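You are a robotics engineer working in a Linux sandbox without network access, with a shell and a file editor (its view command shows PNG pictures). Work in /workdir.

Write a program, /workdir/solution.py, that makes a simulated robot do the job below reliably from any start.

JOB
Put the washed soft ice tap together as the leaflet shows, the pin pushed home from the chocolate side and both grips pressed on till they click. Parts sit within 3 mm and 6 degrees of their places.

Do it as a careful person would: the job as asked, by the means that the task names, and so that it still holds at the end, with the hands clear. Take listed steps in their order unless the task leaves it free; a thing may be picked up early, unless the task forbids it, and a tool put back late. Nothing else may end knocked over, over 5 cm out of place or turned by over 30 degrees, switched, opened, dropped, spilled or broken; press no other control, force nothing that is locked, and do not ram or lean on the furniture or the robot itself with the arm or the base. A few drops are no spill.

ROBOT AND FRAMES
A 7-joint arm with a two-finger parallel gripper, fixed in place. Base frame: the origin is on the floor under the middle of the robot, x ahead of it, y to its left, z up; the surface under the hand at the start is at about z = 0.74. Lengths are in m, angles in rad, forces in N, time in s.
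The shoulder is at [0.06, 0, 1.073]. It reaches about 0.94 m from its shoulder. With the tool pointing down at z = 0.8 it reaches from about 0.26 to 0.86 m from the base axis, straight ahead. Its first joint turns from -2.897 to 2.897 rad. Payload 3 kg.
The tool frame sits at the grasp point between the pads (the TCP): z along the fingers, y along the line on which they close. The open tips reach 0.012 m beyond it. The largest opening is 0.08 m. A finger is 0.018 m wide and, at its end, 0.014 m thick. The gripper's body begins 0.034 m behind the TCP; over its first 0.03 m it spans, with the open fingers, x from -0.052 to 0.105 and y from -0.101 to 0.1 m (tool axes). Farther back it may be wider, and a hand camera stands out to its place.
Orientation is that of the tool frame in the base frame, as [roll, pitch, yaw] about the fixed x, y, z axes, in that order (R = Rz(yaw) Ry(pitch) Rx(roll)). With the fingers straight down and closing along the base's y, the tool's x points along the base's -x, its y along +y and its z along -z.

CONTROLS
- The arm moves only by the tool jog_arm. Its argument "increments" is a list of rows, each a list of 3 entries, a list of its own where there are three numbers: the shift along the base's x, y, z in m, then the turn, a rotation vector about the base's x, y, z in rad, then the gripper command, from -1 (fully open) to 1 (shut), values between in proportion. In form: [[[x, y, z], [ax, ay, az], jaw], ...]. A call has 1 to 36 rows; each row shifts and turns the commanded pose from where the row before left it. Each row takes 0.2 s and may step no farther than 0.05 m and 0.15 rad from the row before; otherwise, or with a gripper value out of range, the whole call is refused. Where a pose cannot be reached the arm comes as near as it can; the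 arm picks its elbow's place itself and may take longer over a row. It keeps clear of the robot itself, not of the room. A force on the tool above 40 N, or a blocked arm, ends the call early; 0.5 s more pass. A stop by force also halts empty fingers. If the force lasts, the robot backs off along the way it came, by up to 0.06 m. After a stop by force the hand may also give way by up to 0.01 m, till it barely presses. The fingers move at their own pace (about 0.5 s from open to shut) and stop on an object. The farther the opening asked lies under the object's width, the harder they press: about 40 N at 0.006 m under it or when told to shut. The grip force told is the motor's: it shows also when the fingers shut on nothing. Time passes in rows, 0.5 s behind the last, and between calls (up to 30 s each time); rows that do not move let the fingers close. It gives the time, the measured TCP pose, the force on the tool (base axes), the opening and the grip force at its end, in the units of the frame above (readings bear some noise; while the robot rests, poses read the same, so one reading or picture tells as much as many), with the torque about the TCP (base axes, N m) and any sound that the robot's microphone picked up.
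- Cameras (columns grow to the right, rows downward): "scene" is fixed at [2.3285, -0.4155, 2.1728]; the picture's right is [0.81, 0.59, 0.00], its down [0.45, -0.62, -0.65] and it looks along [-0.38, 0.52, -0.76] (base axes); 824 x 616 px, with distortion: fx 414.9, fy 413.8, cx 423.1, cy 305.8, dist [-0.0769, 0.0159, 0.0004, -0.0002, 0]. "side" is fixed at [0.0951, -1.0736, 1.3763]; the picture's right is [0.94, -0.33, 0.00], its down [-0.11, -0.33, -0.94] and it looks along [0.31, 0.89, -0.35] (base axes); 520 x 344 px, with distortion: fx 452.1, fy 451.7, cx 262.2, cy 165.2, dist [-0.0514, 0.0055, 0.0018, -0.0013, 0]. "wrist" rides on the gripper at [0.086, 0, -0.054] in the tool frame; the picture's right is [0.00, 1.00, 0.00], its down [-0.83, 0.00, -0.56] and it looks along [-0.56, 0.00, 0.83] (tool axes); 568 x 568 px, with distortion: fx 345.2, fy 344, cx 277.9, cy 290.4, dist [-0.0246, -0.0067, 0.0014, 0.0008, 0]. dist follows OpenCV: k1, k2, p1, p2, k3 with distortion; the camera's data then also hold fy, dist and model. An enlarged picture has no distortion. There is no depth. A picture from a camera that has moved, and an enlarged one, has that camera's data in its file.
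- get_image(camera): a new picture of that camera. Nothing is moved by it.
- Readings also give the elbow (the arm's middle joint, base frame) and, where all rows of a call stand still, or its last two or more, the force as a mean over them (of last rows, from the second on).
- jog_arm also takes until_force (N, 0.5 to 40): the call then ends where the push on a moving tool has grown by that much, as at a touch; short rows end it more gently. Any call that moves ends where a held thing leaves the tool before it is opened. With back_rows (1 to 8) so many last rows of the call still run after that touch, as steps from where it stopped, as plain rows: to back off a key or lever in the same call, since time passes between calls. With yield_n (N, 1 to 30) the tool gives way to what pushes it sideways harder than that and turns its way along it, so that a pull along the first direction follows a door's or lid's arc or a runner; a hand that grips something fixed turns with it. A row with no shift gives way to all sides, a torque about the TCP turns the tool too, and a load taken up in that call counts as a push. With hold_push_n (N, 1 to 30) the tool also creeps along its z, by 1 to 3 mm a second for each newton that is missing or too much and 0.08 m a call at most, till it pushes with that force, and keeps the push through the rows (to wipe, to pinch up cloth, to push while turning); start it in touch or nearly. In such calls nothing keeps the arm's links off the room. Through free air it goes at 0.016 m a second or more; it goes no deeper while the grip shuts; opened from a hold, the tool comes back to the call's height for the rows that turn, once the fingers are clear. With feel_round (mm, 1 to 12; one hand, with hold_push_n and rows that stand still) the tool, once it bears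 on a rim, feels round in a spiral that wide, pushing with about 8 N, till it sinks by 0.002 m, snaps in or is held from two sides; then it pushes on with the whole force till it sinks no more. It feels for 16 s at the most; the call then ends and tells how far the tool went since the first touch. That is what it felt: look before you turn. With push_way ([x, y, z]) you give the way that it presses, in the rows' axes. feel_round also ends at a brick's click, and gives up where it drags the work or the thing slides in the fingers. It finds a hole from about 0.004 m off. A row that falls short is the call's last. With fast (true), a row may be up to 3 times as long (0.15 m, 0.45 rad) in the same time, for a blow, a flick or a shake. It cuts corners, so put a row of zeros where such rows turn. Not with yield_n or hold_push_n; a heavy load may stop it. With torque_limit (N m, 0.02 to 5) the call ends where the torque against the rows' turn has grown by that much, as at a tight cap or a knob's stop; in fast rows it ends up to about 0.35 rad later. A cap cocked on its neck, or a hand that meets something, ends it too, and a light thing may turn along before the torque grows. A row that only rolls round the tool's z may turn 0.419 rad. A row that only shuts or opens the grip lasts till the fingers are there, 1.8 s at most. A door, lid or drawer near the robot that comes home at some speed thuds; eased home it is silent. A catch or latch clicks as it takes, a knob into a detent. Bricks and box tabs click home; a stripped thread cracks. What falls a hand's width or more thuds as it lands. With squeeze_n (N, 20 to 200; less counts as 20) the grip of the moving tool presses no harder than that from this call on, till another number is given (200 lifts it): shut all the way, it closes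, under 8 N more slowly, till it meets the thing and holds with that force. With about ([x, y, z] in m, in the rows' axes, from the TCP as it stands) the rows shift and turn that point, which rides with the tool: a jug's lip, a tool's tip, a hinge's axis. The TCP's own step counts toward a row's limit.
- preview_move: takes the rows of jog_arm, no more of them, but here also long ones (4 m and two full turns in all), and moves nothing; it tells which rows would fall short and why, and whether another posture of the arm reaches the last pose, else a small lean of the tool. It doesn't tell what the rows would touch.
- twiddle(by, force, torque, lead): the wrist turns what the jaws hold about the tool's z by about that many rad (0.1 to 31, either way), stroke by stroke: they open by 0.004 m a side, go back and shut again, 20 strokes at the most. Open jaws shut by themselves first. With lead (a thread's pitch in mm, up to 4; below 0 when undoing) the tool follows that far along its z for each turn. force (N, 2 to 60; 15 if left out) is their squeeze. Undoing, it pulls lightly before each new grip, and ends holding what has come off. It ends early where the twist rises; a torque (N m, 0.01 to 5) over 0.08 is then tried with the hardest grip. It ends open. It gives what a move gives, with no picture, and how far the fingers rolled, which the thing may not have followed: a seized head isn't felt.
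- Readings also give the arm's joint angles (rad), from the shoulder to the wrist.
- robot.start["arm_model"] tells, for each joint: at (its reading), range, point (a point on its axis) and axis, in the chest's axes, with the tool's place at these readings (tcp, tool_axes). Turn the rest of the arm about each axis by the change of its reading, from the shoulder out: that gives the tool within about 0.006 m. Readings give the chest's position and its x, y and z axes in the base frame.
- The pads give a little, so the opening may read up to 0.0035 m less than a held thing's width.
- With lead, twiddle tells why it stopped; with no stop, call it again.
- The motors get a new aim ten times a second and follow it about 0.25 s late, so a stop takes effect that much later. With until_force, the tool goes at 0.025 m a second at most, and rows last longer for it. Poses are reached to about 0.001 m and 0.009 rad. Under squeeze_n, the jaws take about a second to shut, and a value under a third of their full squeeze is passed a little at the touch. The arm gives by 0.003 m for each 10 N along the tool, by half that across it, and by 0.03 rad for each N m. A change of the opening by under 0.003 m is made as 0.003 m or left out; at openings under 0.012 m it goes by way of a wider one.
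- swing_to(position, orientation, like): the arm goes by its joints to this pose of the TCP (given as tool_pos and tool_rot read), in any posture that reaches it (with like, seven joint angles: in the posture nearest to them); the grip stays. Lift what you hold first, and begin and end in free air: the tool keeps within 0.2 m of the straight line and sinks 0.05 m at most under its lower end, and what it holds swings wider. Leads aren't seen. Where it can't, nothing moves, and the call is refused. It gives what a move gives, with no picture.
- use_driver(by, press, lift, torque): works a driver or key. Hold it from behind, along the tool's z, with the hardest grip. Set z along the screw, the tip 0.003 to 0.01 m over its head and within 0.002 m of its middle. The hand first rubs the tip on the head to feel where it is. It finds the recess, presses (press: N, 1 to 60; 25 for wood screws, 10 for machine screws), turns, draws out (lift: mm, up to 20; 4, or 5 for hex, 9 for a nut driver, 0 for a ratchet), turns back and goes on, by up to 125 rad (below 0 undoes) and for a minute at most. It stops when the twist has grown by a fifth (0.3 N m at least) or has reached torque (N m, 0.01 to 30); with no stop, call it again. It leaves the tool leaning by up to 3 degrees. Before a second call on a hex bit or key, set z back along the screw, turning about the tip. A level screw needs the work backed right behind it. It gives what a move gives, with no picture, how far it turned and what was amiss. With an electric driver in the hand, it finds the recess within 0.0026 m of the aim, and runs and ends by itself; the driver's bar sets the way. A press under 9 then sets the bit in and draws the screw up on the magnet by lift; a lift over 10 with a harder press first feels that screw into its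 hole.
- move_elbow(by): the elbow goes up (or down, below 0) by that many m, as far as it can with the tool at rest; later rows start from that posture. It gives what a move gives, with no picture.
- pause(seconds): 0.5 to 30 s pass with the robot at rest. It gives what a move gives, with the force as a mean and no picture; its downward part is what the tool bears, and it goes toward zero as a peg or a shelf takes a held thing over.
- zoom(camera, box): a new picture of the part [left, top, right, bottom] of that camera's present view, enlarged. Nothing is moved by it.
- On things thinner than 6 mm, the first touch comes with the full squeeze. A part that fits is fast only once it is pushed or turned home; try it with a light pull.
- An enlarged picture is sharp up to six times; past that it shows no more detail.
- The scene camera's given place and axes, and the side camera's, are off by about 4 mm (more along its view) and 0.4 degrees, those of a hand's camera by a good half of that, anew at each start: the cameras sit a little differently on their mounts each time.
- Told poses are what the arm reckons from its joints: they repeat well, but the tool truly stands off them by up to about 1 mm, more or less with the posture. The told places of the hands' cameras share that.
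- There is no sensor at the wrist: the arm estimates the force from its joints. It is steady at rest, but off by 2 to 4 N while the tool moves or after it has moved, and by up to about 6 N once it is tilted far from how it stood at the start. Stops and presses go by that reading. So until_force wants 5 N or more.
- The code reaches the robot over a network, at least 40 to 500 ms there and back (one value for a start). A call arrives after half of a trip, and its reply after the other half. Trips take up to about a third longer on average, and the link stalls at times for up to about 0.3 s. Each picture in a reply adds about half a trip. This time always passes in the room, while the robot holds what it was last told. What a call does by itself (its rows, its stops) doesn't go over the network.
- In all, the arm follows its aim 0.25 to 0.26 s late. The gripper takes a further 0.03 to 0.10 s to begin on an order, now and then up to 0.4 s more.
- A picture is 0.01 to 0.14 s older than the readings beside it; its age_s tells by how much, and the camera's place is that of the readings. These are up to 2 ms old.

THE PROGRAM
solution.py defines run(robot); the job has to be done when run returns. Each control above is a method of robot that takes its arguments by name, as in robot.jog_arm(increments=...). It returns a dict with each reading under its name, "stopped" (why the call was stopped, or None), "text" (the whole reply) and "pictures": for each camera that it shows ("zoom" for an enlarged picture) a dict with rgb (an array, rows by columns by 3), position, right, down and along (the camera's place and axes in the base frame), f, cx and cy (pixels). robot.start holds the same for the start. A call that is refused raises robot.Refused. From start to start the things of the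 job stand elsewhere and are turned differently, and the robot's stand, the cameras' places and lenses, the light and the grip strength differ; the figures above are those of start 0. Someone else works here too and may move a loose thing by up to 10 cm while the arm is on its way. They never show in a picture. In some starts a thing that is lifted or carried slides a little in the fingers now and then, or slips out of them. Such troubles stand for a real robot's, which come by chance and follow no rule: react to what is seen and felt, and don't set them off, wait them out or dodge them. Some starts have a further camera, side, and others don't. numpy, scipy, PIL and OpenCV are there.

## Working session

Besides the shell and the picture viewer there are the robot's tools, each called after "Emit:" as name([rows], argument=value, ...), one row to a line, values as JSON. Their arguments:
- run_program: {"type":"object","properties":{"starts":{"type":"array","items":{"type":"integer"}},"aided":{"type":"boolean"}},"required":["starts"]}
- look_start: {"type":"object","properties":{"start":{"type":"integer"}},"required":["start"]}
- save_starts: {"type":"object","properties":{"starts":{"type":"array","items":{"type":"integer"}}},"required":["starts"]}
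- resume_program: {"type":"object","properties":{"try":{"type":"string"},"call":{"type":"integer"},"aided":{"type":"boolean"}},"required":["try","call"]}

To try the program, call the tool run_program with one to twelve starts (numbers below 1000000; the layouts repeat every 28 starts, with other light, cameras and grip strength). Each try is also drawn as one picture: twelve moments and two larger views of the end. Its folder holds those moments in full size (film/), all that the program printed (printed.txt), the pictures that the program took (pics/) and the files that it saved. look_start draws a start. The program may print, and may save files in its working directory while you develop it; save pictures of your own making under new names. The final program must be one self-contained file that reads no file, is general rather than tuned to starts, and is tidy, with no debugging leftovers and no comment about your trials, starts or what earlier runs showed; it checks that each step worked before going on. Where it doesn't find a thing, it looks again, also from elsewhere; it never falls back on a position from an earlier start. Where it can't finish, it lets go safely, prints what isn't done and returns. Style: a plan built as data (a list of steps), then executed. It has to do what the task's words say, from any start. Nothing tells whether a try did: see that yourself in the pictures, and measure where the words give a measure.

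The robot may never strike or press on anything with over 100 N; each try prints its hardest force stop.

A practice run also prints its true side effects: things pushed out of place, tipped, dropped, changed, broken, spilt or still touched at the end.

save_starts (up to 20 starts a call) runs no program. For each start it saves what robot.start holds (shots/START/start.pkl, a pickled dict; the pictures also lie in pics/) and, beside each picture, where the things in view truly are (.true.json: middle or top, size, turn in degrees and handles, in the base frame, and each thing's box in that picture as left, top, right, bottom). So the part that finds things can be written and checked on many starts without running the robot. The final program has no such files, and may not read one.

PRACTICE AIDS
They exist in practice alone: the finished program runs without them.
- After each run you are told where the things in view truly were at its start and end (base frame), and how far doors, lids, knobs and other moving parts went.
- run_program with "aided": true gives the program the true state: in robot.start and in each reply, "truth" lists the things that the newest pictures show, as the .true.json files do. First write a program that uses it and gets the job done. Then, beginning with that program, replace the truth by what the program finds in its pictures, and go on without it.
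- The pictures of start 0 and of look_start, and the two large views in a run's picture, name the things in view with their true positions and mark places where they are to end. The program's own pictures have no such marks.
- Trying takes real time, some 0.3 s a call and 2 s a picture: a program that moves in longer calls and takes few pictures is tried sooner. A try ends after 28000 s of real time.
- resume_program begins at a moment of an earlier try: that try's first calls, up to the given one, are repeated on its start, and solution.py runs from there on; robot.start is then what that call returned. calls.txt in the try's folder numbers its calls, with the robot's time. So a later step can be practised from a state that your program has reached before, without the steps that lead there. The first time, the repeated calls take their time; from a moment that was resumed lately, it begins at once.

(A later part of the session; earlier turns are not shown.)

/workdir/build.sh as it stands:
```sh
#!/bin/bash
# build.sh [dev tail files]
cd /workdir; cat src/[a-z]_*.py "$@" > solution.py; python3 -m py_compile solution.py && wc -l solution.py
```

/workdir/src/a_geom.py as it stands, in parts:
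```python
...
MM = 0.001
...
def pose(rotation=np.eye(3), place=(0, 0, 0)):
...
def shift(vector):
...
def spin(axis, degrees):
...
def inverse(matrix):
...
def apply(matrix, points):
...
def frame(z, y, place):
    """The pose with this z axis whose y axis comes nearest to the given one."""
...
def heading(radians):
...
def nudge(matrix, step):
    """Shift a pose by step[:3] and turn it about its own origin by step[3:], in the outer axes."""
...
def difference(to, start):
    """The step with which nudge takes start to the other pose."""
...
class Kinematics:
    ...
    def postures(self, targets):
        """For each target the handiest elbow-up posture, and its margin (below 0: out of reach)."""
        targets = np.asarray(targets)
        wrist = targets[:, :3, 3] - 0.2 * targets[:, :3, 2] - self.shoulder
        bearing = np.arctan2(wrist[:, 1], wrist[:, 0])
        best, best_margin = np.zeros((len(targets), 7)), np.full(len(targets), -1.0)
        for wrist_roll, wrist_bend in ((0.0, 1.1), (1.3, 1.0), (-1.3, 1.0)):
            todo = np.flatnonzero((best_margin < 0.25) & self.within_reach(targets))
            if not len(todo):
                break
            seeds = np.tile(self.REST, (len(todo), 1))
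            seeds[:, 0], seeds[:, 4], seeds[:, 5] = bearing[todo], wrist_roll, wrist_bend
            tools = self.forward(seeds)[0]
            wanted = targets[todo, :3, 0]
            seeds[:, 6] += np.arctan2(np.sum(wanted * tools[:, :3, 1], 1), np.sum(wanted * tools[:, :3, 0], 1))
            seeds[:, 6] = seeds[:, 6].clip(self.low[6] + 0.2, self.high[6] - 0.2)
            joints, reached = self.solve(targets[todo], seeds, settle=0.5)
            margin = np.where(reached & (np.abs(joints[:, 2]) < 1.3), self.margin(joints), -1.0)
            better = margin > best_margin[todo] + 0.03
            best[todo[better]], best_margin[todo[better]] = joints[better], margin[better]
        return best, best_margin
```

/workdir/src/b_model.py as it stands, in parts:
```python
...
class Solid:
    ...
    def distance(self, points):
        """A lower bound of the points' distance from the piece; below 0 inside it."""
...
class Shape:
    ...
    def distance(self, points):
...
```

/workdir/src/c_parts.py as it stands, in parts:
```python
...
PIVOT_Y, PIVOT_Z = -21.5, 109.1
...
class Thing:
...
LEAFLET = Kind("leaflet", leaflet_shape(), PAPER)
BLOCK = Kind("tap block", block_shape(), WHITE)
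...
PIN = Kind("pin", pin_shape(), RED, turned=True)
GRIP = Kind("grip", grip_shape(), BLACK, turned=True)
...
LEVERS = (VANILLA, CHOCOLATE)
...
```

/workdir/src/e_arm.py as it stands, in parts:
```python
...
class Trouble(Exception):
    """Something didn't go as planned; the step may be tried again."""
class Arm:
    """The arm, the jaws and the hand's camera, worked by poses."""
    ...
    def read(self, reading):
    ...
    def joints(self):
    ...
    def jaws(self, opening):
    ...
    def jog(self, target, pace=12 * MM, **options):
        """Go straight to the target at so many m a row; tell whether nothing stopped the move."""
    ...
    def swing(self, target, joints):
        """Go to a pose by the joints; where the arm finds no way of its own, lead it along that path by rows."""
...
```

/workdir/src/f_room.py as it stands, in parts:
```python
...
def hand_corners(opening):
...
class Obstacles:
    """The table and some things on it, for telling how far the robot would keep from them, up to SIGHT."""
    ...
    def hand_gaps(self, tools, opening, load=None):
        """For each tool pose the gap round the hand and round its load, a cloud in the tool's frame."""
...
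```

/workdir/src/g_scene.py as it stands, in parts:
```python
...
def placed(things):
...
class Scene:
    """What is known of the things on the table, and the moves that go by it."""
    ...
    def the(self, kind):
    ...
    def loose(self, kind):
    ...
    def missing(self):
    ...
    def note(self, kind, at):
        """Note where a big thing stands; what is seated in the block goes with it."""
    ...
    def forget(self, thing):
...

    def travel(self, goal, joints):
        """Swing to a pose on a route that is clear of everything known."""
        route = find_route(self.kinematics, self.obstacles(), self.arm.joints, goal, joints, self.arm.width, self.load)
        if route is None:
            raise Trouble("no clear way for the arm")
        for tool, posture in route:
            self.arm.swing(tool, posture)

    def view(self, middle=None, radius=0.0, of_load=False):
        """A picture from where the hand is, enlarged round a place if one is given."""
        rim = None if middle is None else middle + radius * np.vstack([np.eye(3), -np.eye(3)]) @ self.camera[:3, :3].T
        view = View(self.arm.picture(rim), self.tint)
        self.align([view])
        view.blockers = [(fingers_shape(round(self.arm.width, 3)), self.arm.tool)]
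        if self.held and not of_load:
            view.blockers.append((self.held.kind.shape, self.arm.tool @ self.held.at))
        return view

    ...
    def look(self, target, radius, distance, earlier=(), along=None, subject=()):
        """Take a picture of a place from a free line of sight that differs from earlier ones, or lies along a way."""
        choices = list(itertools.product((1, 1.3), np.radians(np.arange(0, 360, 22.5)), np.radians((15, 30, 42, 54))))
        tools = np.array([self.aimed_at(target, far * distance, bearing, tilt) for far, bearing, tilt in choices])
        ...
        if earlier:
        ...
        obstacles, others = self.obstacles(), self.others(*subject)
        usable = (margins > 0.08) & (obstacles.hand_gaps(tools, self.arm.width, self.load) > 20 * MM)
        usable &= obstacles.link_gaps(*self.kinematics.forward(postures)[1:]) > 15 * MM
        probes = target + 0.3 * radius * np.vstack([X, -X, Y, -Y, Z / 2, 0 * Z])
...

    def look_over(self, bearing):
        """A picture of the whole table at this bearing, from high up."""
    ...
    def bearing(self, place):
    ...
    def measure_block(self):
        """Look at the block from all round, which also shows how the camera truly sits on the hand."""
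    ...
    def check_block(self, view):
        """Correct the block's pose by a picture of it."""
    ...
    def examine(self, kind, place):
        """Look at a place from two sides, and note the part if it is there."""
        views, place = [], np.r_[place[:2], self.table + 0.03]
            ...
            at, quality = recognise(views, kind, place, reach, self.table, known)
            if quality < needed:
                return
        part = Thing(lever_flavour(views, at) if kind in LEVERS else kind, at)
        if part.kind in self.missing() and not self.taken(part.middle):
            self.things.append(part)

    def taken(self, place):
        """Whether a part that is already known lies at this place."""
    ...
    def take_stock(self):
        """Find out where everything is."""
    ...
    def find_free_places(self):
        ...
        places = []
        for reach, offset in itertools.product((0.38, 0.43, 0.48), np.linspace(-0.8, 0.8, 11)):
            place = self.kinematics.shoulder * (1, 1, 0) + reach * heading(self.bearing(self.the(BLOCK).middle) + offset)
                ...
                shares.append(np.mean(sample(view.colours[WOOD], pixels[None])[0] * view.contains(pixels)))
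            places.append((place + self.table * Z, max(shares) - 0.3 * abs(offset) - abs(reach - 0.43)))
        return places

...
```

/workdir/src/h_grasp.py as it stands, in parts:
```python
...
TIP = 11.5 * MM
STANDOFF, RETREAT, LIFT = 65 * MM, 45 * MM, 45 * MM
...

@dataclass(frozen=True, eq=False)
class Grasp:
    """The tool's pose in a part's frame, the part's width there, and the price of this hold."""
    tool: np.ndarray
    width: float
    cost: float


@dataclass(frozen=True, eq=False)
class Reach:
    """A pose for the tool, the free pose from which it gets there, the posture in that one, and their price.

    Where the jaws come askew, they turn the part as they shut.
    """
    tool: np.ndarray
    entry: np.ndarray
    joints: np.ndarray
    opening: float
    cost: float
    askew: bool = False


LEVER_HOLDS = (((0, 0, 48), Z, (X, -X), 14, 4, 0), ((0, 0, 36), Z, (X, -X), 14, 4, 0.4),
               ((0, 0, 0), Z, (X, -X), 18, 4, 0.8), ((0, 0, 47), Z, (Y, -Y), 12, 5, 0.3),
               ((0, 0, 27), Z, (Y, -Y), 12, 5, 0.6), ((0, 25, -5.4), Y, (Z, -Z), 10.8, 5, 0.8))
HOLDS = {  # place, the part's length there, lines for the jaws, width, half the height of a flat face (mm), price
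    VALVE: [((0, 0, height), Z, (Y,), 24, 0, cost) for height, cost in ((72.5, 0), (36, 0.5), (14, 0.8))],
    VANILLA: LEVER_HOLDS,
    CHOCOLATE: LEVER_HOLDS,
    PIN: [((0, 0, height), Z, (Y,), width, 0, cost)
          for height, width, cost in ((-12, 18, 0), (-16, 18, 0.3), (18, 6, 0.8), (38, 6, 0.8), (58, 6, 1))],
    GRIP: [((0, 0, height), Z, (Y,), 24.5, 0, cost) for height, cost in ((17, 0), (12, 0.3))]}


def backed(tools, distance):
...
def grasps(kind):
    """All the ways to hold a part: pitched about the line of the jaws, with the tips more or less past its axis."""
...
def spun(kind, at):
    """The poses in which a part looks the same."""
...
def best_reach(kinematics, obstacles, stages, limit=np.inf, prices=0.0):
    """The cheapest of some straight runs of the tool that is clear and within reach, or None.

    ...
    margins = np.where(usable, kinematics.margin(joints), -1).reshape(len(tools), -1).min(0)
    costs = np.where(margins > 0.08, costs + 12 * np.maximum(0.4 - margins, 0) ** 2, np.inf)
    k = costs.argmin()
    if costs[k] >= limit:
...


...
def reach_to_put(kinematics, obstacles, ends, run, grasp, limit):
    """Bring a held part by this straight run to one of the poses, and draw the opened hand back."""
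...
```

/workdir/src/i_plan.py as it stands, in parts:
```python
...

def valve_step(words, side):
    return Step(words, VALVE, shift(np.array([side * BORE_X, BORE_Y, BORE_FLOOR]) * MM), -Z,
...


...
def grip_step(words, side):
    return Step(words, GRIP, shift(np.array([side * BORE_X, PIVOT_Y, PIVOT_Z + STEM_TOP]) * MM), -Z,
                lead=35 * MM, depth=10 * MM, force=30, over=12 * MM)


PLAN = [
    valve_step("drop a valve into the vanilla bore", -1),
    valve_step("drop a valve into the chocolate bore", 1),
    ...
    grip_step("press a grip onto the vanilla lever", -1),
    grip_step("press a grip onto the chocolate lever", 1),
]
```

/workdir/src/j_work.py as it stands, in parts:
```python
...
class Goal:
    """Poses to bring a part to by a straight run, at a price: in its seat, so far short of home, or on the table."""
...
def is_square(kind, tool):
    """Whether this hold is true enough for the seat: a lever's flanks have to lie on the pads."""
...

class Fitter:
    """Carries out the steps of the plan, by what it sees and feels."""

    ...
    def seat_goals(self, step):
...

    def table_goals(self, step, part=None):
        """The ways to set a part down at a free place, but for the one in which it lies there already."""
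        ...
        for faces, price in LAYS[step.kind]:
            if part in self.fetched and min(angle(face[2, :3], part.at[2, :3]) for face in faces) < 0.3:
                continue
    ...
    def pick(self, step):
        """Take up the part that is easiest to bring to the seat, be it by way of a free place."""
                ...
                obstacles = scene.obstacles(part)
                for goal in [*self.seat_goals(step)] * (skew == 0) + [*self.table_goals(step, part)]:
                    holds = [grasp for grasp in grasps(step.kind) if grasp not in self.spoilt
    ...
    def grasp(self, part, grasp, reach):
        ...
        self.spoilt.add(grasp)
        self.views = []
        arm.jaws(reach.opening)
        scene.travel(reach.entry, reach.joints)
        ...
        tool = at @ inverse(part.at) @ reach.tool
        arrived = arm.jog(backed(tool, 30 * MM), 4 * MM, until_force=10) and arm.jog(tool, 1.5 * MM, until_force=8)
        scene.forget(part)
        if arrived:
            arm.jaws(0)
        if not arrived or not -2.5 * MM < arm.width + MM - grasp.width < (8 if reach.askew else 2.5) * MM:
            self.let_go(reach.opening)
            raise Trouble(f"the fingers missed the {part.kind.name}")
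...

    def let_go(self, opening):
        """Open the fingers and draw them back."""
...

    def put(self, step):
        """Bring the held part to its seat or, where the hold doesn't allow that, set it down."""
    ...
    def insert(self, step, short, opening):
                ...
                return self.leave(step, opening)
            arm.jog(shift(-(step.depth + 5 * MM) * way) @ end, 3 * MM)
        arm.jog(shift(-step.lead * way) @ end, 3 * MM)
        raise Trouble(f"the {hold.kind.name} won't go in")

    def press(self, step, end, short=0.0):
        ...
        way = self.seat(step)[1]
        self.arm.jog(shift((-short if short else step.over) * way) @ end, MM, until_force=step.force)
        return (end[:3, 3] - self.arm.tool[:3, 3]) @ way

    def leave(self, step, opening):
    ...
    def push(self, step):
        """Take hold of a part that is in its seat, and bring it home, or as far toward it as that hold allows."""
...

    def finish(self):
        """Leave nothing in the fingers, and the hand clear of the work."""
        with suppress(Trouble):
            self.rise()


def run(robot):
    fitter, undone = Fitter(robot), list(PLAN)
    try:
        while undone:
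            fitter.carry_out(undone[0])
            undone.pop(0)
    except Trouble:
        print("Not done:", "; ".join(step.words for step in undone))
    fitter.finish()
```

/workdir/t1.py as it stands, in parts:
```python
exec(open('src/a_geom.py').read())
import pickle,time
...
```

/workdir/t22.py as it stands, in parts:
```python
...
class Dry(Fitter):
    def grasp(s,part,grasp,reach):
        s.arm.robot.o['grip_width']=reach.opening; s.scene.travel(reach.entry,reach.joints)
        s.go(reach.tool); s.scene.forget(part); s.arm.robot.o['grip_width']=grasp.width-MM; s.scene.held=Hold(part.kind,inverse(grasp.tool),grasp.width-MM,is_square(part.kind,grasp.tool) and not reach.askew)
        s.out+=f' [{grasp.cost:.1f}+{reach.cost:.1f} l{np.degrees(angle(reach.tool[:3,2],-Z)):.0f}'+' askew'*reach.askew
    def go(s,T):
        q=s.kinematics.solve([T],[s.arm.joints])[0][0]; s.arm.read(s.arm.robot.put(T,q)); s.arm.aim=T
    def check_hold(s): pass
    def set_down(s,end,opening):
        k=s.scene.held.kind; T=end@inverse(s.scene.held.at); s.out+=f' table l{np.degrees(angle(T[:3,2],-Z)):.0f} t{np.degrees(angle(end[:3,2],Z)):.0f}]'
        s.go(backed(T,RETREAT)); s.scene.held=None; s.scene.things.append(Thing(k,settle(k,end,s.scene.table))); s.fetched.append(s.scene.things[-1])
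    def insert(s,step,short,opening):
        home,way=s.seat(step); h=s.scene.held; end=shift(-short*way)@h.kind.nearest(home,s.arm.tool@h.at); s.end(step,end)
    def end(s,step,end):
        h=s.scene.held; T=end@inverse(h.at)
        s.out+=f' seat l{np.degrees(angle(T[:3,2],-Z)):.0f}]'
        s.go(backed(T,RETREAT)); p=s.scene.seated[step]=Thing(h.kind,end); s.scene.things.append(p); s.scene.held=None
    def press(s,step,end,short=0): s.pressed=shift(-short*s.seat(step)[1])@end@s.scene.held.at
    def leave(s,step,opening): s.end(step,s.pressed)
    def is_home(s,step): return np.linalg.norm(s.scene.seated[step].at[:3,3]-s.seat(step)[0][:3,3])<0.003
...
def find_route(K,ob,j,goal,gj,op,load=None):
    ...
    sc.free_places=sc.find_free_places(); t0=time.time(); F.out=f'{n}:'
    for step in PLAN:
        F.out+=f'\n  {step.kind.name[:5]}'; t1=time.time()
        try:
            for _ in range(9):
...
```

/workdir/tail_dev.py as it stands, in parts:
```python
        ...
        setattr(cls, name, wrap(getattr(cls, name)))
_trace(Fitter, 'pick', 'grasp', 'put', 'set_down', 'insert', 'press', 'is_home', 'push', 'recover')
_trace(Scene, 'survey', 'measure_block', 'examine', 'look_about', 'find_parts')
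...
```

View /workdir/v/b.png

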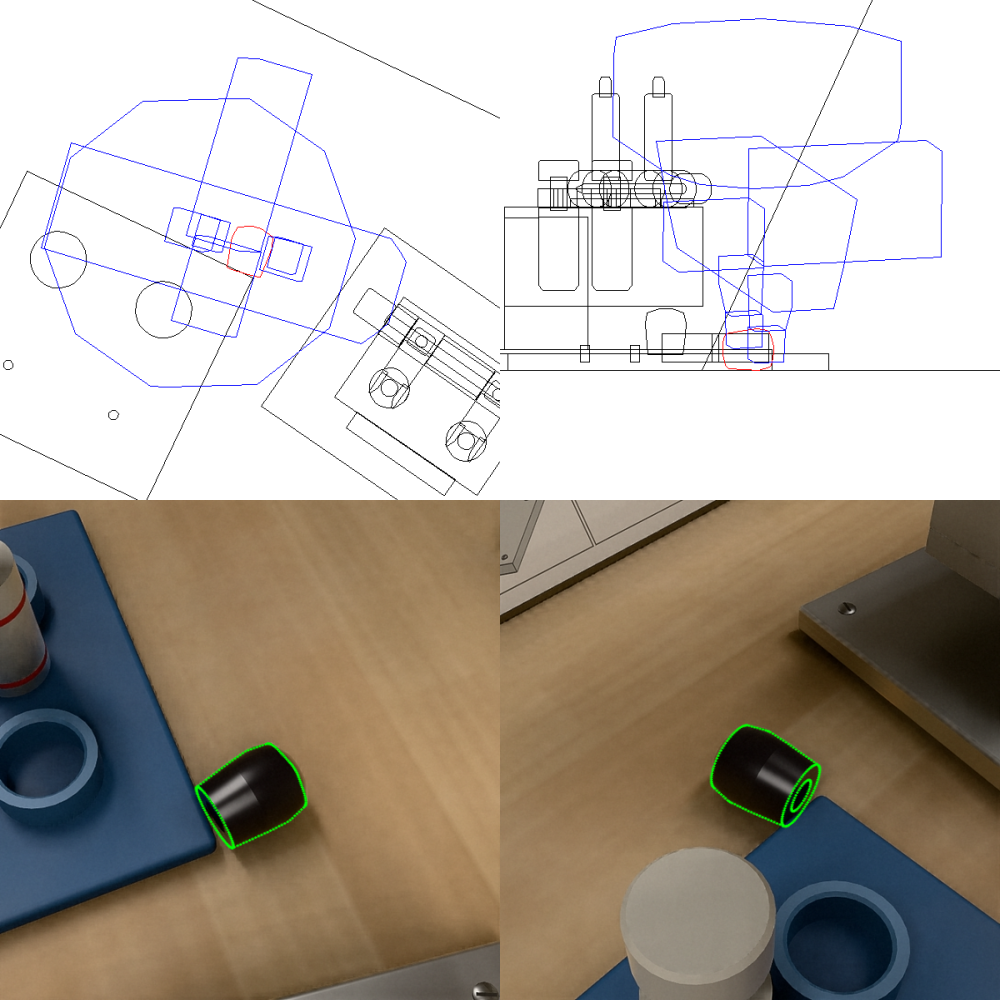

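```bash
cd /workdir && python3 - <<'E'
def sub(p,*pairs):
    s=open(p).read()
    for a,b in pairs:
        assert s.count(a)==1,(p,a,s.count(a)); s=s.replace(a,b)
    open(p,'w').write(s)
open('ed.py','w').write('''def sub(p,*pairs):
    p='/workdir/src/'+p; s=open(p).read()
    for a,b in pairs:
        assert s.count(a)==1,(p,a,s.count(a)); s=s.replace(a,b)
    open(p,'w').write(s)
def between(p,a,b,new):
    p='/workdir/src/'+p; s=open(p).read(); assert s.count(a)==1,(a,s.count(a)); i=s.index(a); j=s.index(b,i) if b else len(s)
    open(p,'w').write(s[:i]+new+s[j:])
''')
E
python3 - <<'E'
from ed import *
sub('h_grasp.py',
("""    GRIP: [((0, 0, height), Z, (Y,), 24.5, 0, cost) for height, cost in ((17, 0), (12, 0.3))]}
""","""    GRIP: [((0, 0, 17), Z, (Y,), 24.5, 0, 0), ((0, 0, 12), Z, (Y,), 24.5, 0, 0.3), ((0, 0, 13.8), X, (Z, -Z), 27.6, 2, 1)]}
LUG_WIDTH = 22 * MM
LUG_HOLDS = np.array([shift(np.array([0, PIVOT_Y, PIVOT_Z]) * MM) @ spin(X, roll) @ frame(-Z, line, (0, 0, 0))
                      @ spin(Y, pitch) @ shift((bite * MM - TIP) * Z) for roll, line, pitch, bite in
                      itertools.product(range(-20, 21, 5), (Y, -Y), range(-30, 31, 10), (3, 5, 7))])
"""),
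("""    costs = np.where(margins > 0.08, costs + 12 * np.maximum(0.4 - margins, 0) ** 2, np.inf)
""","""    costs = np.where(margins > 0.08, costs + 12 * np.maximum(0.4 - margins, 0) ** 2 + working[:, 2] ** 4, np.inf)
"""))
sub('a_geom.py',("np.abs(joints[:, 2]) < 1.3","np.abs(joints[:, 2]) < 1.1"))
sub('g_scene.py',
("itertools.product((0.38, 0.43, 0.48), np.linspace","itertools.product((0.41, 0.45, 0.49), np.linspace"),
("abs(reach - 0.43)","abs(reach - 0.47)"),
("""        usable = (margins > 0.08) & (obstacles.hand_gaps(tools, self.arm.width, self.load) > 20 * MM)
""","""        usable = (margins > 0.08) & (tools[:, 2, 3] > self.table + 0.08)
        usable &= obstacles.hand_gaps(tools, self.arm.width, self.load) > 20 * MM
"""))
between('i_plan.py','@dataclass(frozen=True, eq=False)\nclass Step','def valve_step','''@dataclass(frozen=True, eq=False)
class Nearing:
    """The block is drawn toward the robot by this distance and turned by up to this angle, if the work needs it."""
    words: str
    distance: float
    degrees: float


@dataclass(frozen=True, eq=False)
class Step:
    """A part and its seat, in the block's frame.

    The part comes along the way from so far off (lead), and meets the seat at depth from home. It is pushed with
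    force at most, up to over past home. It may be let go of on the way, where it stands short of home by a rest.
    """
    words: str
    kind: Kind
    home: np.ndarray
    way: np.ndarray
    lead: float
    depth: float
    force: float
    over: float
    rests: tuple = (0.0,)
    clearance: float = 0.0
    clicks: bool = False


''')
sub('i_plan.py',("force=30, over=12 * MM)","force=30, over=14 * MM, clicks=True)"),("PLAN = [\n","FITTINGS = [\n"),
('''chocolate lever", 1),
]''','''chocolate lever", 1),
]
LAST_LOOK = [step for step in FITTINGS[:-1] if step.kind in (PIN, GRIP)]
PLAN = [Nearing("bring the block within reach", 40 * MM, 22), *FITTINGS, *LAST_LOOK]'''))

between('j_work.py','class Fitter:','    def table_goals','''def seat_goals(step, block):
    """The goals in a step's seat, for this pose of the block."""
    home, way = block @ step.home, block[:3, :3] @ step.way
    return [Goal(spun(step.kind, shift(step.clearance * Z - short * way) @ home), (step.lead - short) * way,
                 (short > 0) + short / 0.06, short) for short in step.rests]


class Fitter:
    """Carries out the steps of the plan, by what it sees and feels."""

    def __init__(self, robot):
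        self.arm = Arm(robot)
        self.scene, self.kinematics = Scene(self.arm), self.arm.kinematics
        self.stale, self.neared = True, False
        self.spoilt, self.fetched, self.pressed = set(), [], set()

    def carry_out(self, step):
        self.spoilt, troubles = set(), 0
        for _ in range(30):
            try:
                if self.advance(step):
                    return
            except Trouble as trouble:
                print(f"{step.words}: {trouble}")
                self.recover()
                troubles += 1
                if troubles > 6:
                    break
        raise Trouble("it wouldn't work")

    def advance(self, step):
        """Do the next thing that the step calls for; tell whether it is done."""
        if self.stale:
            self.scene.take_stock()
            self.stale = False
        elif isinstance(step, Nearing):
            return self.neared or self.draw_near(step)
        elif self.scene.held:
            self.put(step)
        elif step not in self.scene.seated:
            self.pick(step)
        elif self.is_home(step) and (step in self.pressed or not step.clicks):
            return True
        else:
            self.push(step)
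        return False

    def recover(self):
        """Note what the fingers still hold, and get the hand up and away."""
        arm, scene = self.arm, self.scene
        if scene.held and abs(arm.width - scene.held.width) > 3 * MM:
            scene.held = None
        self.stale = True
        with suppress(Trouble):
            self.rise()

    def rise(self):
        arm, scene = self.arm, self.scene
        if scene.the(BLOCK) and arm.tool[2, 3] < scene.table + 0.25:
            scene.wary = False
            scene.look_over(scene.bearing(arm.tool[:3, 3]))

    def awkwardness(self, block):
        """The price of bringing levers and pin home, each in one go, with the block at this pose."""
        things, total = placed([Thing(BLOCK, block), *self.scene.loose(LEAFLET)]), 0
        for step in FITTINGS:
            if step.kind in (*LEVERS, PIN):
                obstacles, goal, limit = Obstacles(self.scene.table, things), seat_goals(step, block)[0], 6
                for grasp in grasps(step.kind):
                    if grasp.cost < min(0.35, limit - 0.2) and is_square(step.kind, grasp.tool):
                        reach = reach_to_put(self.kinematics, obstacles, goal.ends, goal.run, grasp, limit - grasp.cost)
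                        limit = grasp.cost + reach.cost if reach else limit
                total += limit
            things.append((step.kind.shape, block @ step.home))
        return total

    def handier_place(self, step):
        """A pose for the block that makes the work much easier and crowds nothing, or None."""
        scene, block = self.scene, self.scene.the(BLOCK)
        best, limit = None, self.awkwardness(block.at) - 3
        cloud = scene.obstacles(block).cloud
        for side, share in itertools.product((0, -0.6, 0.6), (0, -1, 1, -0.5, 0.5)):
            way = -step.distance * heading(scene.bearing(block.middle) + side)
            target = nudge(block.at, np.r_[way, share * np.radians(step.degrees) * Z])
            gap = min(BLOCK.shape.distance(apply(inverse(at), cloud)).min() for at in between(block.at, target, 4))
            price = 0.2 * abs(share) + 0.25 * max(3 - gap / MM, 0)
            price += self.awkwardness(target) if price < limit else 0
            if price < limit:
                best, limit = target, price
        return best

    def draw_near(self, step):
        """If it is worth while, take the block by its middle lug and slide it to a handier place."""
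        arm, scene, block = self.arm, self.scene, self.scene.the(BLOCK)
        target, tools, opening = self.handier_place(step), block.at @ LUG_HOLDS, LUG_WIDTH + 6 * MM
        reach = target is not None and best_reach(
            self.kinematics, scene.obstacles(), [(opening, tools, None), (opening, backed(tools, STANDOFF), None)],
            prices=100 * LUG_HOLDS[:, 2, 3])
        if not reach:
            return True
        hold = inverse(block.at) @ reach.tool
        arm.jaws(opening)
        scene.travel(reach.entry, reach.joints)
        scene.check_block(scene.view(apply(block.at, 85 * MM * Z), 90 * MM))
        if not self.close_on(block.at @ hold, LUG_WIDTH, 2.5 * MM):
            self.let_go(opening)
            raise Trouble("the fingers missed the block")
        self.neared = True
        arm.jog(target @ hold, 2 * MM)
        self.ease()
        scene.note(BLOCK, frame(Z, (arm.tool @ inverse(hold))[:3, 1], (arm.tool @ inverse(hold))[:3, 3] * (1, 1, 0) + scene.table * Z))
        self.let_go(opening)
        scene.measure_block()
        return True

    def seat(self, step):
        """The part's pose at home and its way there, in the base frame."""
        block = self.scene.the(BLOCK).at
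        return block @ step.home, block[:3, :3] @ step.way

''')
sub('j_work.py',
("for goal in [*self.seat_goals(step)] * (skew == 0) + [*self.table_goals(step, part)]:","for goal in seat_goals(step, scene.the(BLOCK).at) * (skew == 0) + [*self.table_goals(step, part)]:"),
("        self.views = []\n        arm.jaws(reach.opening)","        arm.jaws(reach.opening)"),
("""        arrived = arm.jog(backed(tool, 30 * MM), 4 * MM, until_force=10) and arm.jog(tool, 1.5 * MM, until_force=8)
        scene.forget(part)
        if arrived:
            arm.jaws(0)
        if not arrived or not -2.5 * MM < arm.width + MM - grasp.width < (8 if reach.askew else 2.5) * MM:
""","""        scene.forget(part)
        if not self.close_on(tool, grasp.width, (8 if reach.askew else 2.5) * MM):
"""),
('''    def let_go(self, opening):''','''    def close_on(self, tool, width, excess):
        """Feel the way to a pose and shut the fingers; tell whether they hold a thing of this width or a little more."""
        arm = self.arm
        if arm.jog(backed(tool, 30 * MM), 4 * MM, until_force=10):
            arm.jog(tool, 1.5 * MM, until_force=8)
        if np.linalg.norm(difference(tool, arm.tool)[:3]) > 3 * MM:
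            return False
        arm.jaws(0)
        return -2.5 * MM < arm.width + MM - width < excess

    def ease(self):
        """Take the load off an arm that is being held back from its aim."""
        if np.linalg.norm(difference(self.arm.aim, self.arm.tool)[:3]) > 2 * MM:
            self.arm.jog(between(self.arm.tool, self.arm.aim, 8)[0])

    def let_go(self, opening):'''))
between('j_work.py','    def put(self, step):','    def insert(','''    def put(self, step, seat=True):
        """Bring the held part to its seat or, where the hold doesn't allow that, set it down."""
        scene, hold = self.scene, self.scene.held
        grasp, obstacles = Grasp(inverse(hold.at), hold.width + MM, 0), scene.obstacles()
        goals = seat_goals(step, scene.the(BLOCK).at) * (seat and hold.sure) + [*self.table_goals(step)]
        options = [(goal, reach_to_put(self.kinematics, obstacles, goal.ends, goal.run, grasp, np.inf)) for goal in goals]
        for goal, reach in sorted((pair for pair in options if pair[1]), key=lambda pair: pair[0].price + pair[1].cost):
            route = scene.route(reach.entry, reach.joints)
            if route:
                scene.follow(route)
                self.check_hold()
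                if goal.short is None:
                    return self.set_down(reach.tool @ inverse(grasp.tool), reach.opening)
                return self.insert(step, goal.short, reach.opening)
        raise Trouble(f"the {hold.kind.name} can't be put anywhere as it is held")

    def set_down(self, end, opening):
        """Lower the held part till it meets the table, let go, and see how it has come to lie."""
        arm, scene, hold = self.arm, self.scene, self.scene.held
        tool = end @ inverse(hold.at)
        lowest = apply(tool, hand_corners(opening))[:, 2].min() - scene.table
        if arm.jog(shift(8 * MM * Z) @ tool, 3 * MM, until_force=8):
            arm.jog(shift(-min(lowest - MM, 6 * MM) * Z) @ tool, 0.7 * MM, until_force=6)
        if arm.tool[2, 3] - tool[2, 3] > 10 * MM:
            arm.jog(shift(30 * MM * Z) @ tool, 5 * MM)
            raise Trouble(f"the {hold.kind.name} met something above the table")
        self.ease()
        self.let_go(opening)
        part = scene.examine(hold.kind, apply(end, hold.kind.shape.middle))
        self.stale = part is None
        self.fetched.append(part)

''')
sub('j_work.py',
("if part in self.fetched and min(","if part and part in self.fetched and min("),
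("""        self.arm.jog(shift((-short if short else step.over) * way) @ end, MM, until_force=step.force)
        return (end[:3, 3] - self.arm.tool[:3, 3]) @ way
""","""        self.arm.heard.clear()
        self.arm.jog(shift((-short if short else step.over) * way) @ end, MM, until_force=step.force)
        if "snap" in self.arm.heard:
            self.pressed.add(step)
        self.ease()
        return (end[:3, 3] - self.arm.tool[:3, 3]) @ way
"""),
("""            arm.jog(shift(-(step.depth + 5 * MM) * way) @ end, 3 * MM)
""","""            arm.jog(shift(-(step.depth + 5 * MM) * way) @ end, 3 * MM)
            self.check_hold()
"""),
('''    def finish(self):
        """Leave nothing in the fingers, and the hand clear of the work."""
        with suppress(Trouble):
            self.rise()
''','''    def finish(self):
        """Leave nothing in the fingers, and the hand clear of the work."""
        arm, scene = self.arm, self.scene
        with suppress(Trouble):
            if scene.held:
                self.put(next(step for step in FITTINGS if step.kind is scene.held.kind), seat=False)
        if scene.held:
            arm.jog(shift((scene.table - arm.tool[2, 3]) * Z) @ arm.aim, 2 * MM, until_force=6)
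            self.let_go(arm.width + 8 * MM)
        with suppress(Trouble):
            self.rise()
'''),
('''"; ".join(step.words for step in undone))''','''"; ".join(dict.fromkeys(step.words for step in undone)))'''))
between('g_scene.py','    def travel(self','    def view(','''    def route(self, goal, joints):
        return find_route(self.kinematics, self.obstacles(), self.arm.joints, goal, joints, self.arm.width, self.load)

    def follow(self, route):
        for tool, posture in route:
            self.arm.swing(tool, posture)

    def travel(self, goal, joints):
        """Swing to a pose on a route that is clear of everything known."""
        route = self.route(goal, joints)
        if route is None:
            raise Trouble("no clear way for the arm")
        self.follow(route)

''')
sub('g_scene.py',
('"""Look at a place from two sides, and note the part if it is there."""','"""Look at a place from two sides; note and return the part if it is there."""'),
("""            if quality < needed:
                return
""","""            if quality < needed:
                return None
"""),
("""        if part.kind in self.missing() and not self.taken(part.middle):
            self.things.append(part)
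""","""        if part.kind not in self.missing() or self.taken(part.middle):
            return None
        self.things.append(part)
        return part
"""))
E
python3 - <<'E'
s=open('/workdir/t22.py').read()
s=s.replace("    def check_hold(s): pass","""    def check_hold(s): pass
    def draw_near(s,step):
        b=s.scene.the(BLOCK); a0=s.awkwardness(b.at); T=s.handier_place(step); s.out+=f' awk{a0:.1f}'
        if T is not None:
            tools=b.at@LUG_HOLDS; o=LUG_WIDTH+6*MM
            r=best_reach(s.kinematics,s.scene.obstacles(),[(o,tools,None),(o,backed(tools,STANDOFF),None)],prices=100*LUG_HOLDS[:,2,3])
            gap=BLOCK.shape.distance(apply(inverse(T),s.scene.obstacles(b).cloud)).min()
            s.out+=f' -> {s.awkwardness(T):.1f} {(difference(T,b.at)*[1000,1000,0,0,0,57.3]).round()[[0,1,5]]} gap{gap*1000:.0f} hold {r and (inverse(b.at)@r.tool)[:3,2:].T.round(3)}'.replace('\\n',''); b.at=T
        return True""")
s=s.replace("    for step in PLAN:\n        F.out+=f'\\n  {step.kind.name[:5]}'","    t1=time.time(); F.advance(PLAN[0]); F.out+=f' {time.time()-t1:.0f}s'\n    for step in FITTINGS:\n        F.out+=f'\\n  {step.kind.name[:5]}'")
s=s.replace("s.scene.held=None\n    def press","s.scene.held=None; s.pressed.add(step)\n    def press").replace("s.pressed=shift","s.last=shift").replace("s.end(step,s.pressed)","s.end(step,s.last)")
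open('/workdir/t22.py','w').write(s)
E
cd /workdir; sed -i 's/PLAN\[/FITTINGS[/g; s/in PLAN /in FITTINGS /' viz.py t23.py
(python3 t22.py 0 1 2 4 6 7 > /tmp/a.txt 2>&1 &  python3 t22.py 8 9 11 13 16 17 18 > /tmp/b.txt 2>&1; wait); cat /tmp/a.txt /tmp/b.txt | sed 's/\[0.0+0.0 l0 seat l0\]/ok/g'
```

```text
0: awk0.9 3s | valve ok 0s | valve ok 1s | vanil ok 1s | choco ok 1s | pin [0.8+0.1 l15 seat l33] 2s | grip [0.3+0.2 l3 table l2 t88] [0.3+0.3 l27 seat l60] 16s | grip [0.6+0.2 l30 table l47 t103] [0.3+0.8 l27 seat l60] 10s
1: awk6.3 -> 1.1 [-17. -36. -22.] gap22 hold [[ 0.   -0.   -1.  ] [-0.   -0.02  0.11]] 10s | valve [0.3+0.1 l1 table l0 t90] [0.3+0.7 l45 seat l45] 4s | valve [0.5+0.5 l15 table l15 t90] [0.3+0.7 l45 seat l45] 4s | vanil ok 0s | choco ok 1s | pin [0.6+0.1 l1 seat l60] 2s | grip ok 2s | grip ok 1s
2: awk6.1 -> 1.8 [-36. -17.   0.] gap2 hold [[ 0.   -0.   -1.  ] [ 0.   -0.02  0.11]] 12s | valve ok 0s | valve [1.0+0.2 l15 table l15 t90] [0.3+0.7 l45 seat l45] 3s | vanil [0.8+0.8 l45 table l28 t92] [0.8+0.4 l32 table l50 t10] ok 5s | choco ok 1s | pin [0.3+0.1 l1 seat l60] 3s | grip ok 2s | grip [0.3+0.6 l42 seat l45] 2s
4: awk0.9 1s | valve ok 1s | valve ok 0s | vanil [1.1+0.2 l15 table l15 t92] [0.8+0.4 l32 table l50 t10] [0.0+0.1 l0 seat l0] 4s | choco ok 1s | pin [0.8+0.1 l13 seat l33] 2s | grip [0.0+0.4 l15 seat l15] 2s | grip [0.3+0.1 l2 seat l90] 5s
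6: awk0.9 2s | valve [0.3+0.5 l30 seat l60] 3s | valve [2.1+1.6 l19 table l15 t90] [0.3+0.8 l45 seat l45] 4s | vanil ok 1s | choco ok 1s | pin [0.8+0.2 l15 seat l33] 2s | grip ok 1s | grip [0.3+0.1 l3 seat l90] 2s
7: awk0.9 2s | valve ok 0s | valve [0.3+0.5 l30 seat l60] 1s | vanil [0.0+0.0 l15 seat l15] 1s | choco ok 2s | pin [0.8+0.2 l16 seat l33] 2s | grip ok 3s | grip [1.4+0.8 l36 askew table l5 t88] [0.3+0.6 l42 seat l45] 19s
8: awk0.9 3s | valve ok 1s | valve [0.3+0.8 l45 seat l45] 1s | vanil [1.1+0.3 l28 table l28 t92] [0.8+0.6 l32 table l50 t10] ok 7s | choco ok 2s | pin [0.8+0.2 l16 seat l33] 3s | grip ok 1s | grip ok 1s
9: awk0.9 3s | valve [1.3+0.5 l18 seat l75] 3s | valve [0.5+0.1 l15 table l15 t90] [0.3+0.7 l45 seat l45] 4s | vanil ok 1s | choco [0.0+0.1 l1 seat l0] 1s | pin [0.8+0.2 l15 seat l33] 2s | grip ok 1s | grip [1.9+0.6 l29 seat l60] 3s
11: awk1.0 1s | valve ok 0s | valve [0.3+0.7 l45 seat l45] 1s | vanil [0.2+0.9 l0 seat l0] 1s | choco ok 2s | pin [0.4+0.5 l15 seat l42] 4s | grip ok 10s | grip TROUBLE the grip can't be taken where it lies FAILED 37s
13: awk0.9 3s | valve ok 1s | valve ok 1s | vanil [0.8+0.1 l2 table l4 t94] [0.3+0.6 l19 table l75 t0] ok 11s | choco [1.1+0.2 l37 table l28 t92] [0.8+0.4 l32 table l50 t10] ok 6s | pin [0.8+0.2 l15 seat l33] 3s | grip ok 1s | grip [0.3+0.3 l27 seat l60] 2s
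16: awk6.3 -> 1.0 [-36. -18. -11.] gap34 hold [[-0.    0.   -1.  ] [-0.   -0.02  0.11]] 16s | valve ok 0s | valve [0.0+0.0 l15 seat l15] 0s | vanil [0.8+0.4 l32 table l50 t10] ok 2s | choco ok 0s | pin [0.8+0.2 l13 seat l33] 1s | grip ok 1s | grip ok 1s
17: awk0.9 2s | valve ok 0s | valve [0.3+0.6 l30 seat l60] 1s | vanil ok 1s | choco ok 1s | pin [0.8+0.2 l15 seat l33] 2s | grip [0.6+0.2 l30 table l47 t103] [0.3+0.3 l27 seat l60] 14s | grip [0.6+0.3 l31 table l47 t103] [0.3+0.3 l27 seat l60] 7s
18: awk12.1 -> 2.4 [  6. -40.  22.] gap29 hold [[ 0.34  0.   -0.94] [-0.   -0.02  0.12]] 3s | valve [0.3+0.9 l45 seat l45] 1s | valve [0.8+1.0 l30 table l30 t90] [0.3+0.7 l45 seat l45] 2s | vanil [0.0+0.0 l15 seat l15] 1s | choco [0.0+0.0 l0 table l0 t0] [0.0+0.1 l30 seat l30] 4s | pin [0.4+0.4 l15 seat l42] 2s | grip ok 1s | grip [0.0+0.2 l15 seat l15] 1s
```

```bash
cd /workdir && sed -i 's/(Z, -Z), 27.6, 2, 1)/(Z, -Z), 27.6, 3, 1)/' src/h_grasp.py && python3 t22.py 11 | sed 's/\[0.0+0.0 l0 seat l0\]/ok/g'; sed -i "s/_trace(Fitter, 'pick',/_trace(Fitter, 'draw_near', 'awkwardness', 'close_on', 'pick',/" tail_dev.py; ./build.sh tail_spy.py tail_dev.py
```

```text
11: awk1.0 2s | valve ok 0s | valve [0.3+0.7 l45 seat l45] 1s | vanil [0.2+0.9 l0 seat l0] 1s | choco ok 1s | pin [0.4+0.5 l15 seat l42] 2s | grip ok 8s | grip TROUBLE the grip can't be taken where it lies FAILED 31s
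2151 solution.py
```

Emit:
run_program(starts=[18,0], aided=true)

```text
start 18: the program ran to its end; ended at 797 s after 405 calls; force stops 0; side effects: none; picture: runs/021_start18/film.png
truly, at the start (base frame, m): soft ice tap block middle [0.409, 0.722, 0.8], turned 116.0 degrees; draw valve middle [0.097, 0.847, 0.752], turned -135.0 degrees; vanilla lever middle [0.509, 0.546, 0.789], turned 84.0 degrees; draw valve middle [0.082, 0.728, 0.752], turned -45.0 degrees; chocolate lever middle [0.412, 0.545, 0.779], turned 49.0 degrees; pivot pin middle [0.479, 0.436, 0.762], turned -52.0 degrees; lever grip middle [0.183, 0.719, 0.764], turned -70.0 degrees; lever grip middle [0.201, 0.772, 0.764], turned 94.0 degrees; lever board middle [0.511, 0.468, 0.752], turned -52.0 degrees
truly, at the end (base frame, m): soft ice tap block middle [0.409, 0.687, 0.8], turned 137.0 degrees; draw valve middle [0.38, 0.698, 0.827], turned -134.0 degrees; vanilla lever middle [0.433, 0.672, 0.877], turned 136.0 degrees; draw valve middle [0.421, 0.66, 0.827], turned -115.0 degrees; chocolate lever middle [0.393, 0.711, 0.877], turned 137.0 degrees; pivot pin middle [0.264, 0.4, 0.746], turned 44.0 degrees; lever grip middle [0.183, 0.719, 0.764], turned -70.0 degrees; lever grip middle [0.201, 0.772, 0.764], turned 94.0 degrees; lever board middle [0.511, 0.469, 0.752], turned -51.0 degrees
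push the pin home from the chocolate side: the tap block is no longer where it was
push the pin home from the chocolate side: the tap block is no longer where it was
push the pin home from the chocolate side: the tap block is no longer where it was
push the pin home from the chocolate side: the pin won't go in
push the pin home from the chocolate side: the tap block is no longer where it was
push the pin home from the chocolate side: the tap block is no longer where it was
push the pin home from the chocolate side: the tap block is no longer where it was
Not done: push the pin home from the chocolate side; press a grip onto the vanilla lever; press a grip onto the chocolate lever
calls 405 cpu 107 real 1232

start 0: the program ran to its end; ended at 700 s after 324 calls; force stops 0; side effects: none; picture: runs/021_start0/film.png
truly, at the start (base frame, m): soft ice tap block middle [0.642, 0.143, 0.8], turned -161.0 degrees; draw valve middle [0.664, 0.4, 0.789], turned -123.0 degrees; vanilla lever middle [0.667, -0.011, 0.789], turned -145.0 degrees; draw valve middle [0.656, 0.357, 0.789], turned 0.0 degrees; chocolate lever middle [0.639, -0.101, 0.789], turned 63.0 degrees; pivot pin middle [0.551, -0.081, 0.762], turned -90.0 degrees; lever grip middle [0.47, 0.372, 0.754], turned 79.0 degrees; lever grip middle [0.601, 0.272, 0.752], turned 166.0 degrees; lever board middle [0.595, -0.075, 0.752], turned -90.0 degrees
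truly, at the end (base frame, m): soft ice tap block middle [0.642, 0.144, 0.8], turned -161.0 degrees; draw valve middle [0.62, 0.123, 0.827], turned -48.0 degrees; vanilla lever middle [0.668, 0.157, 0.877], turned -162.0 degrees; draw valve middle [0.673, 0.141, 0.827], turned 69.0 degrees; chocolate lever middle [0.614, 0.14, 0.877], turned -161.0 degrees; pivot pin middle [0.628, 0.162, 0.848], turned -162.0 degrees; lever grip middle [0.609, 0.155, 0.92], turned -154.0 degrees; lever grip middle [0.663, 0.173, 0.92], turned -99.0 degrees; soft ice tap leaflet middle [0.896, 0.181, 0.873], turned -91.0 degrees; lever board middle [0.595, -0.075, 0.752], turned -90.0 degrees; valve board middle [0.595, 0.365, 0.751], turned -90.0 degrees
push the pin home from the chocolate side: the tap block is no longer where it was
push the pin home from the chocolate side: the tap block is no longer where it was
push the pin home from the chocolate side: the tap block is no longer where it was
push the pin home from the chocolate side: the tap block is no longer where it was
calls 324 cpu 103 real 1060
```

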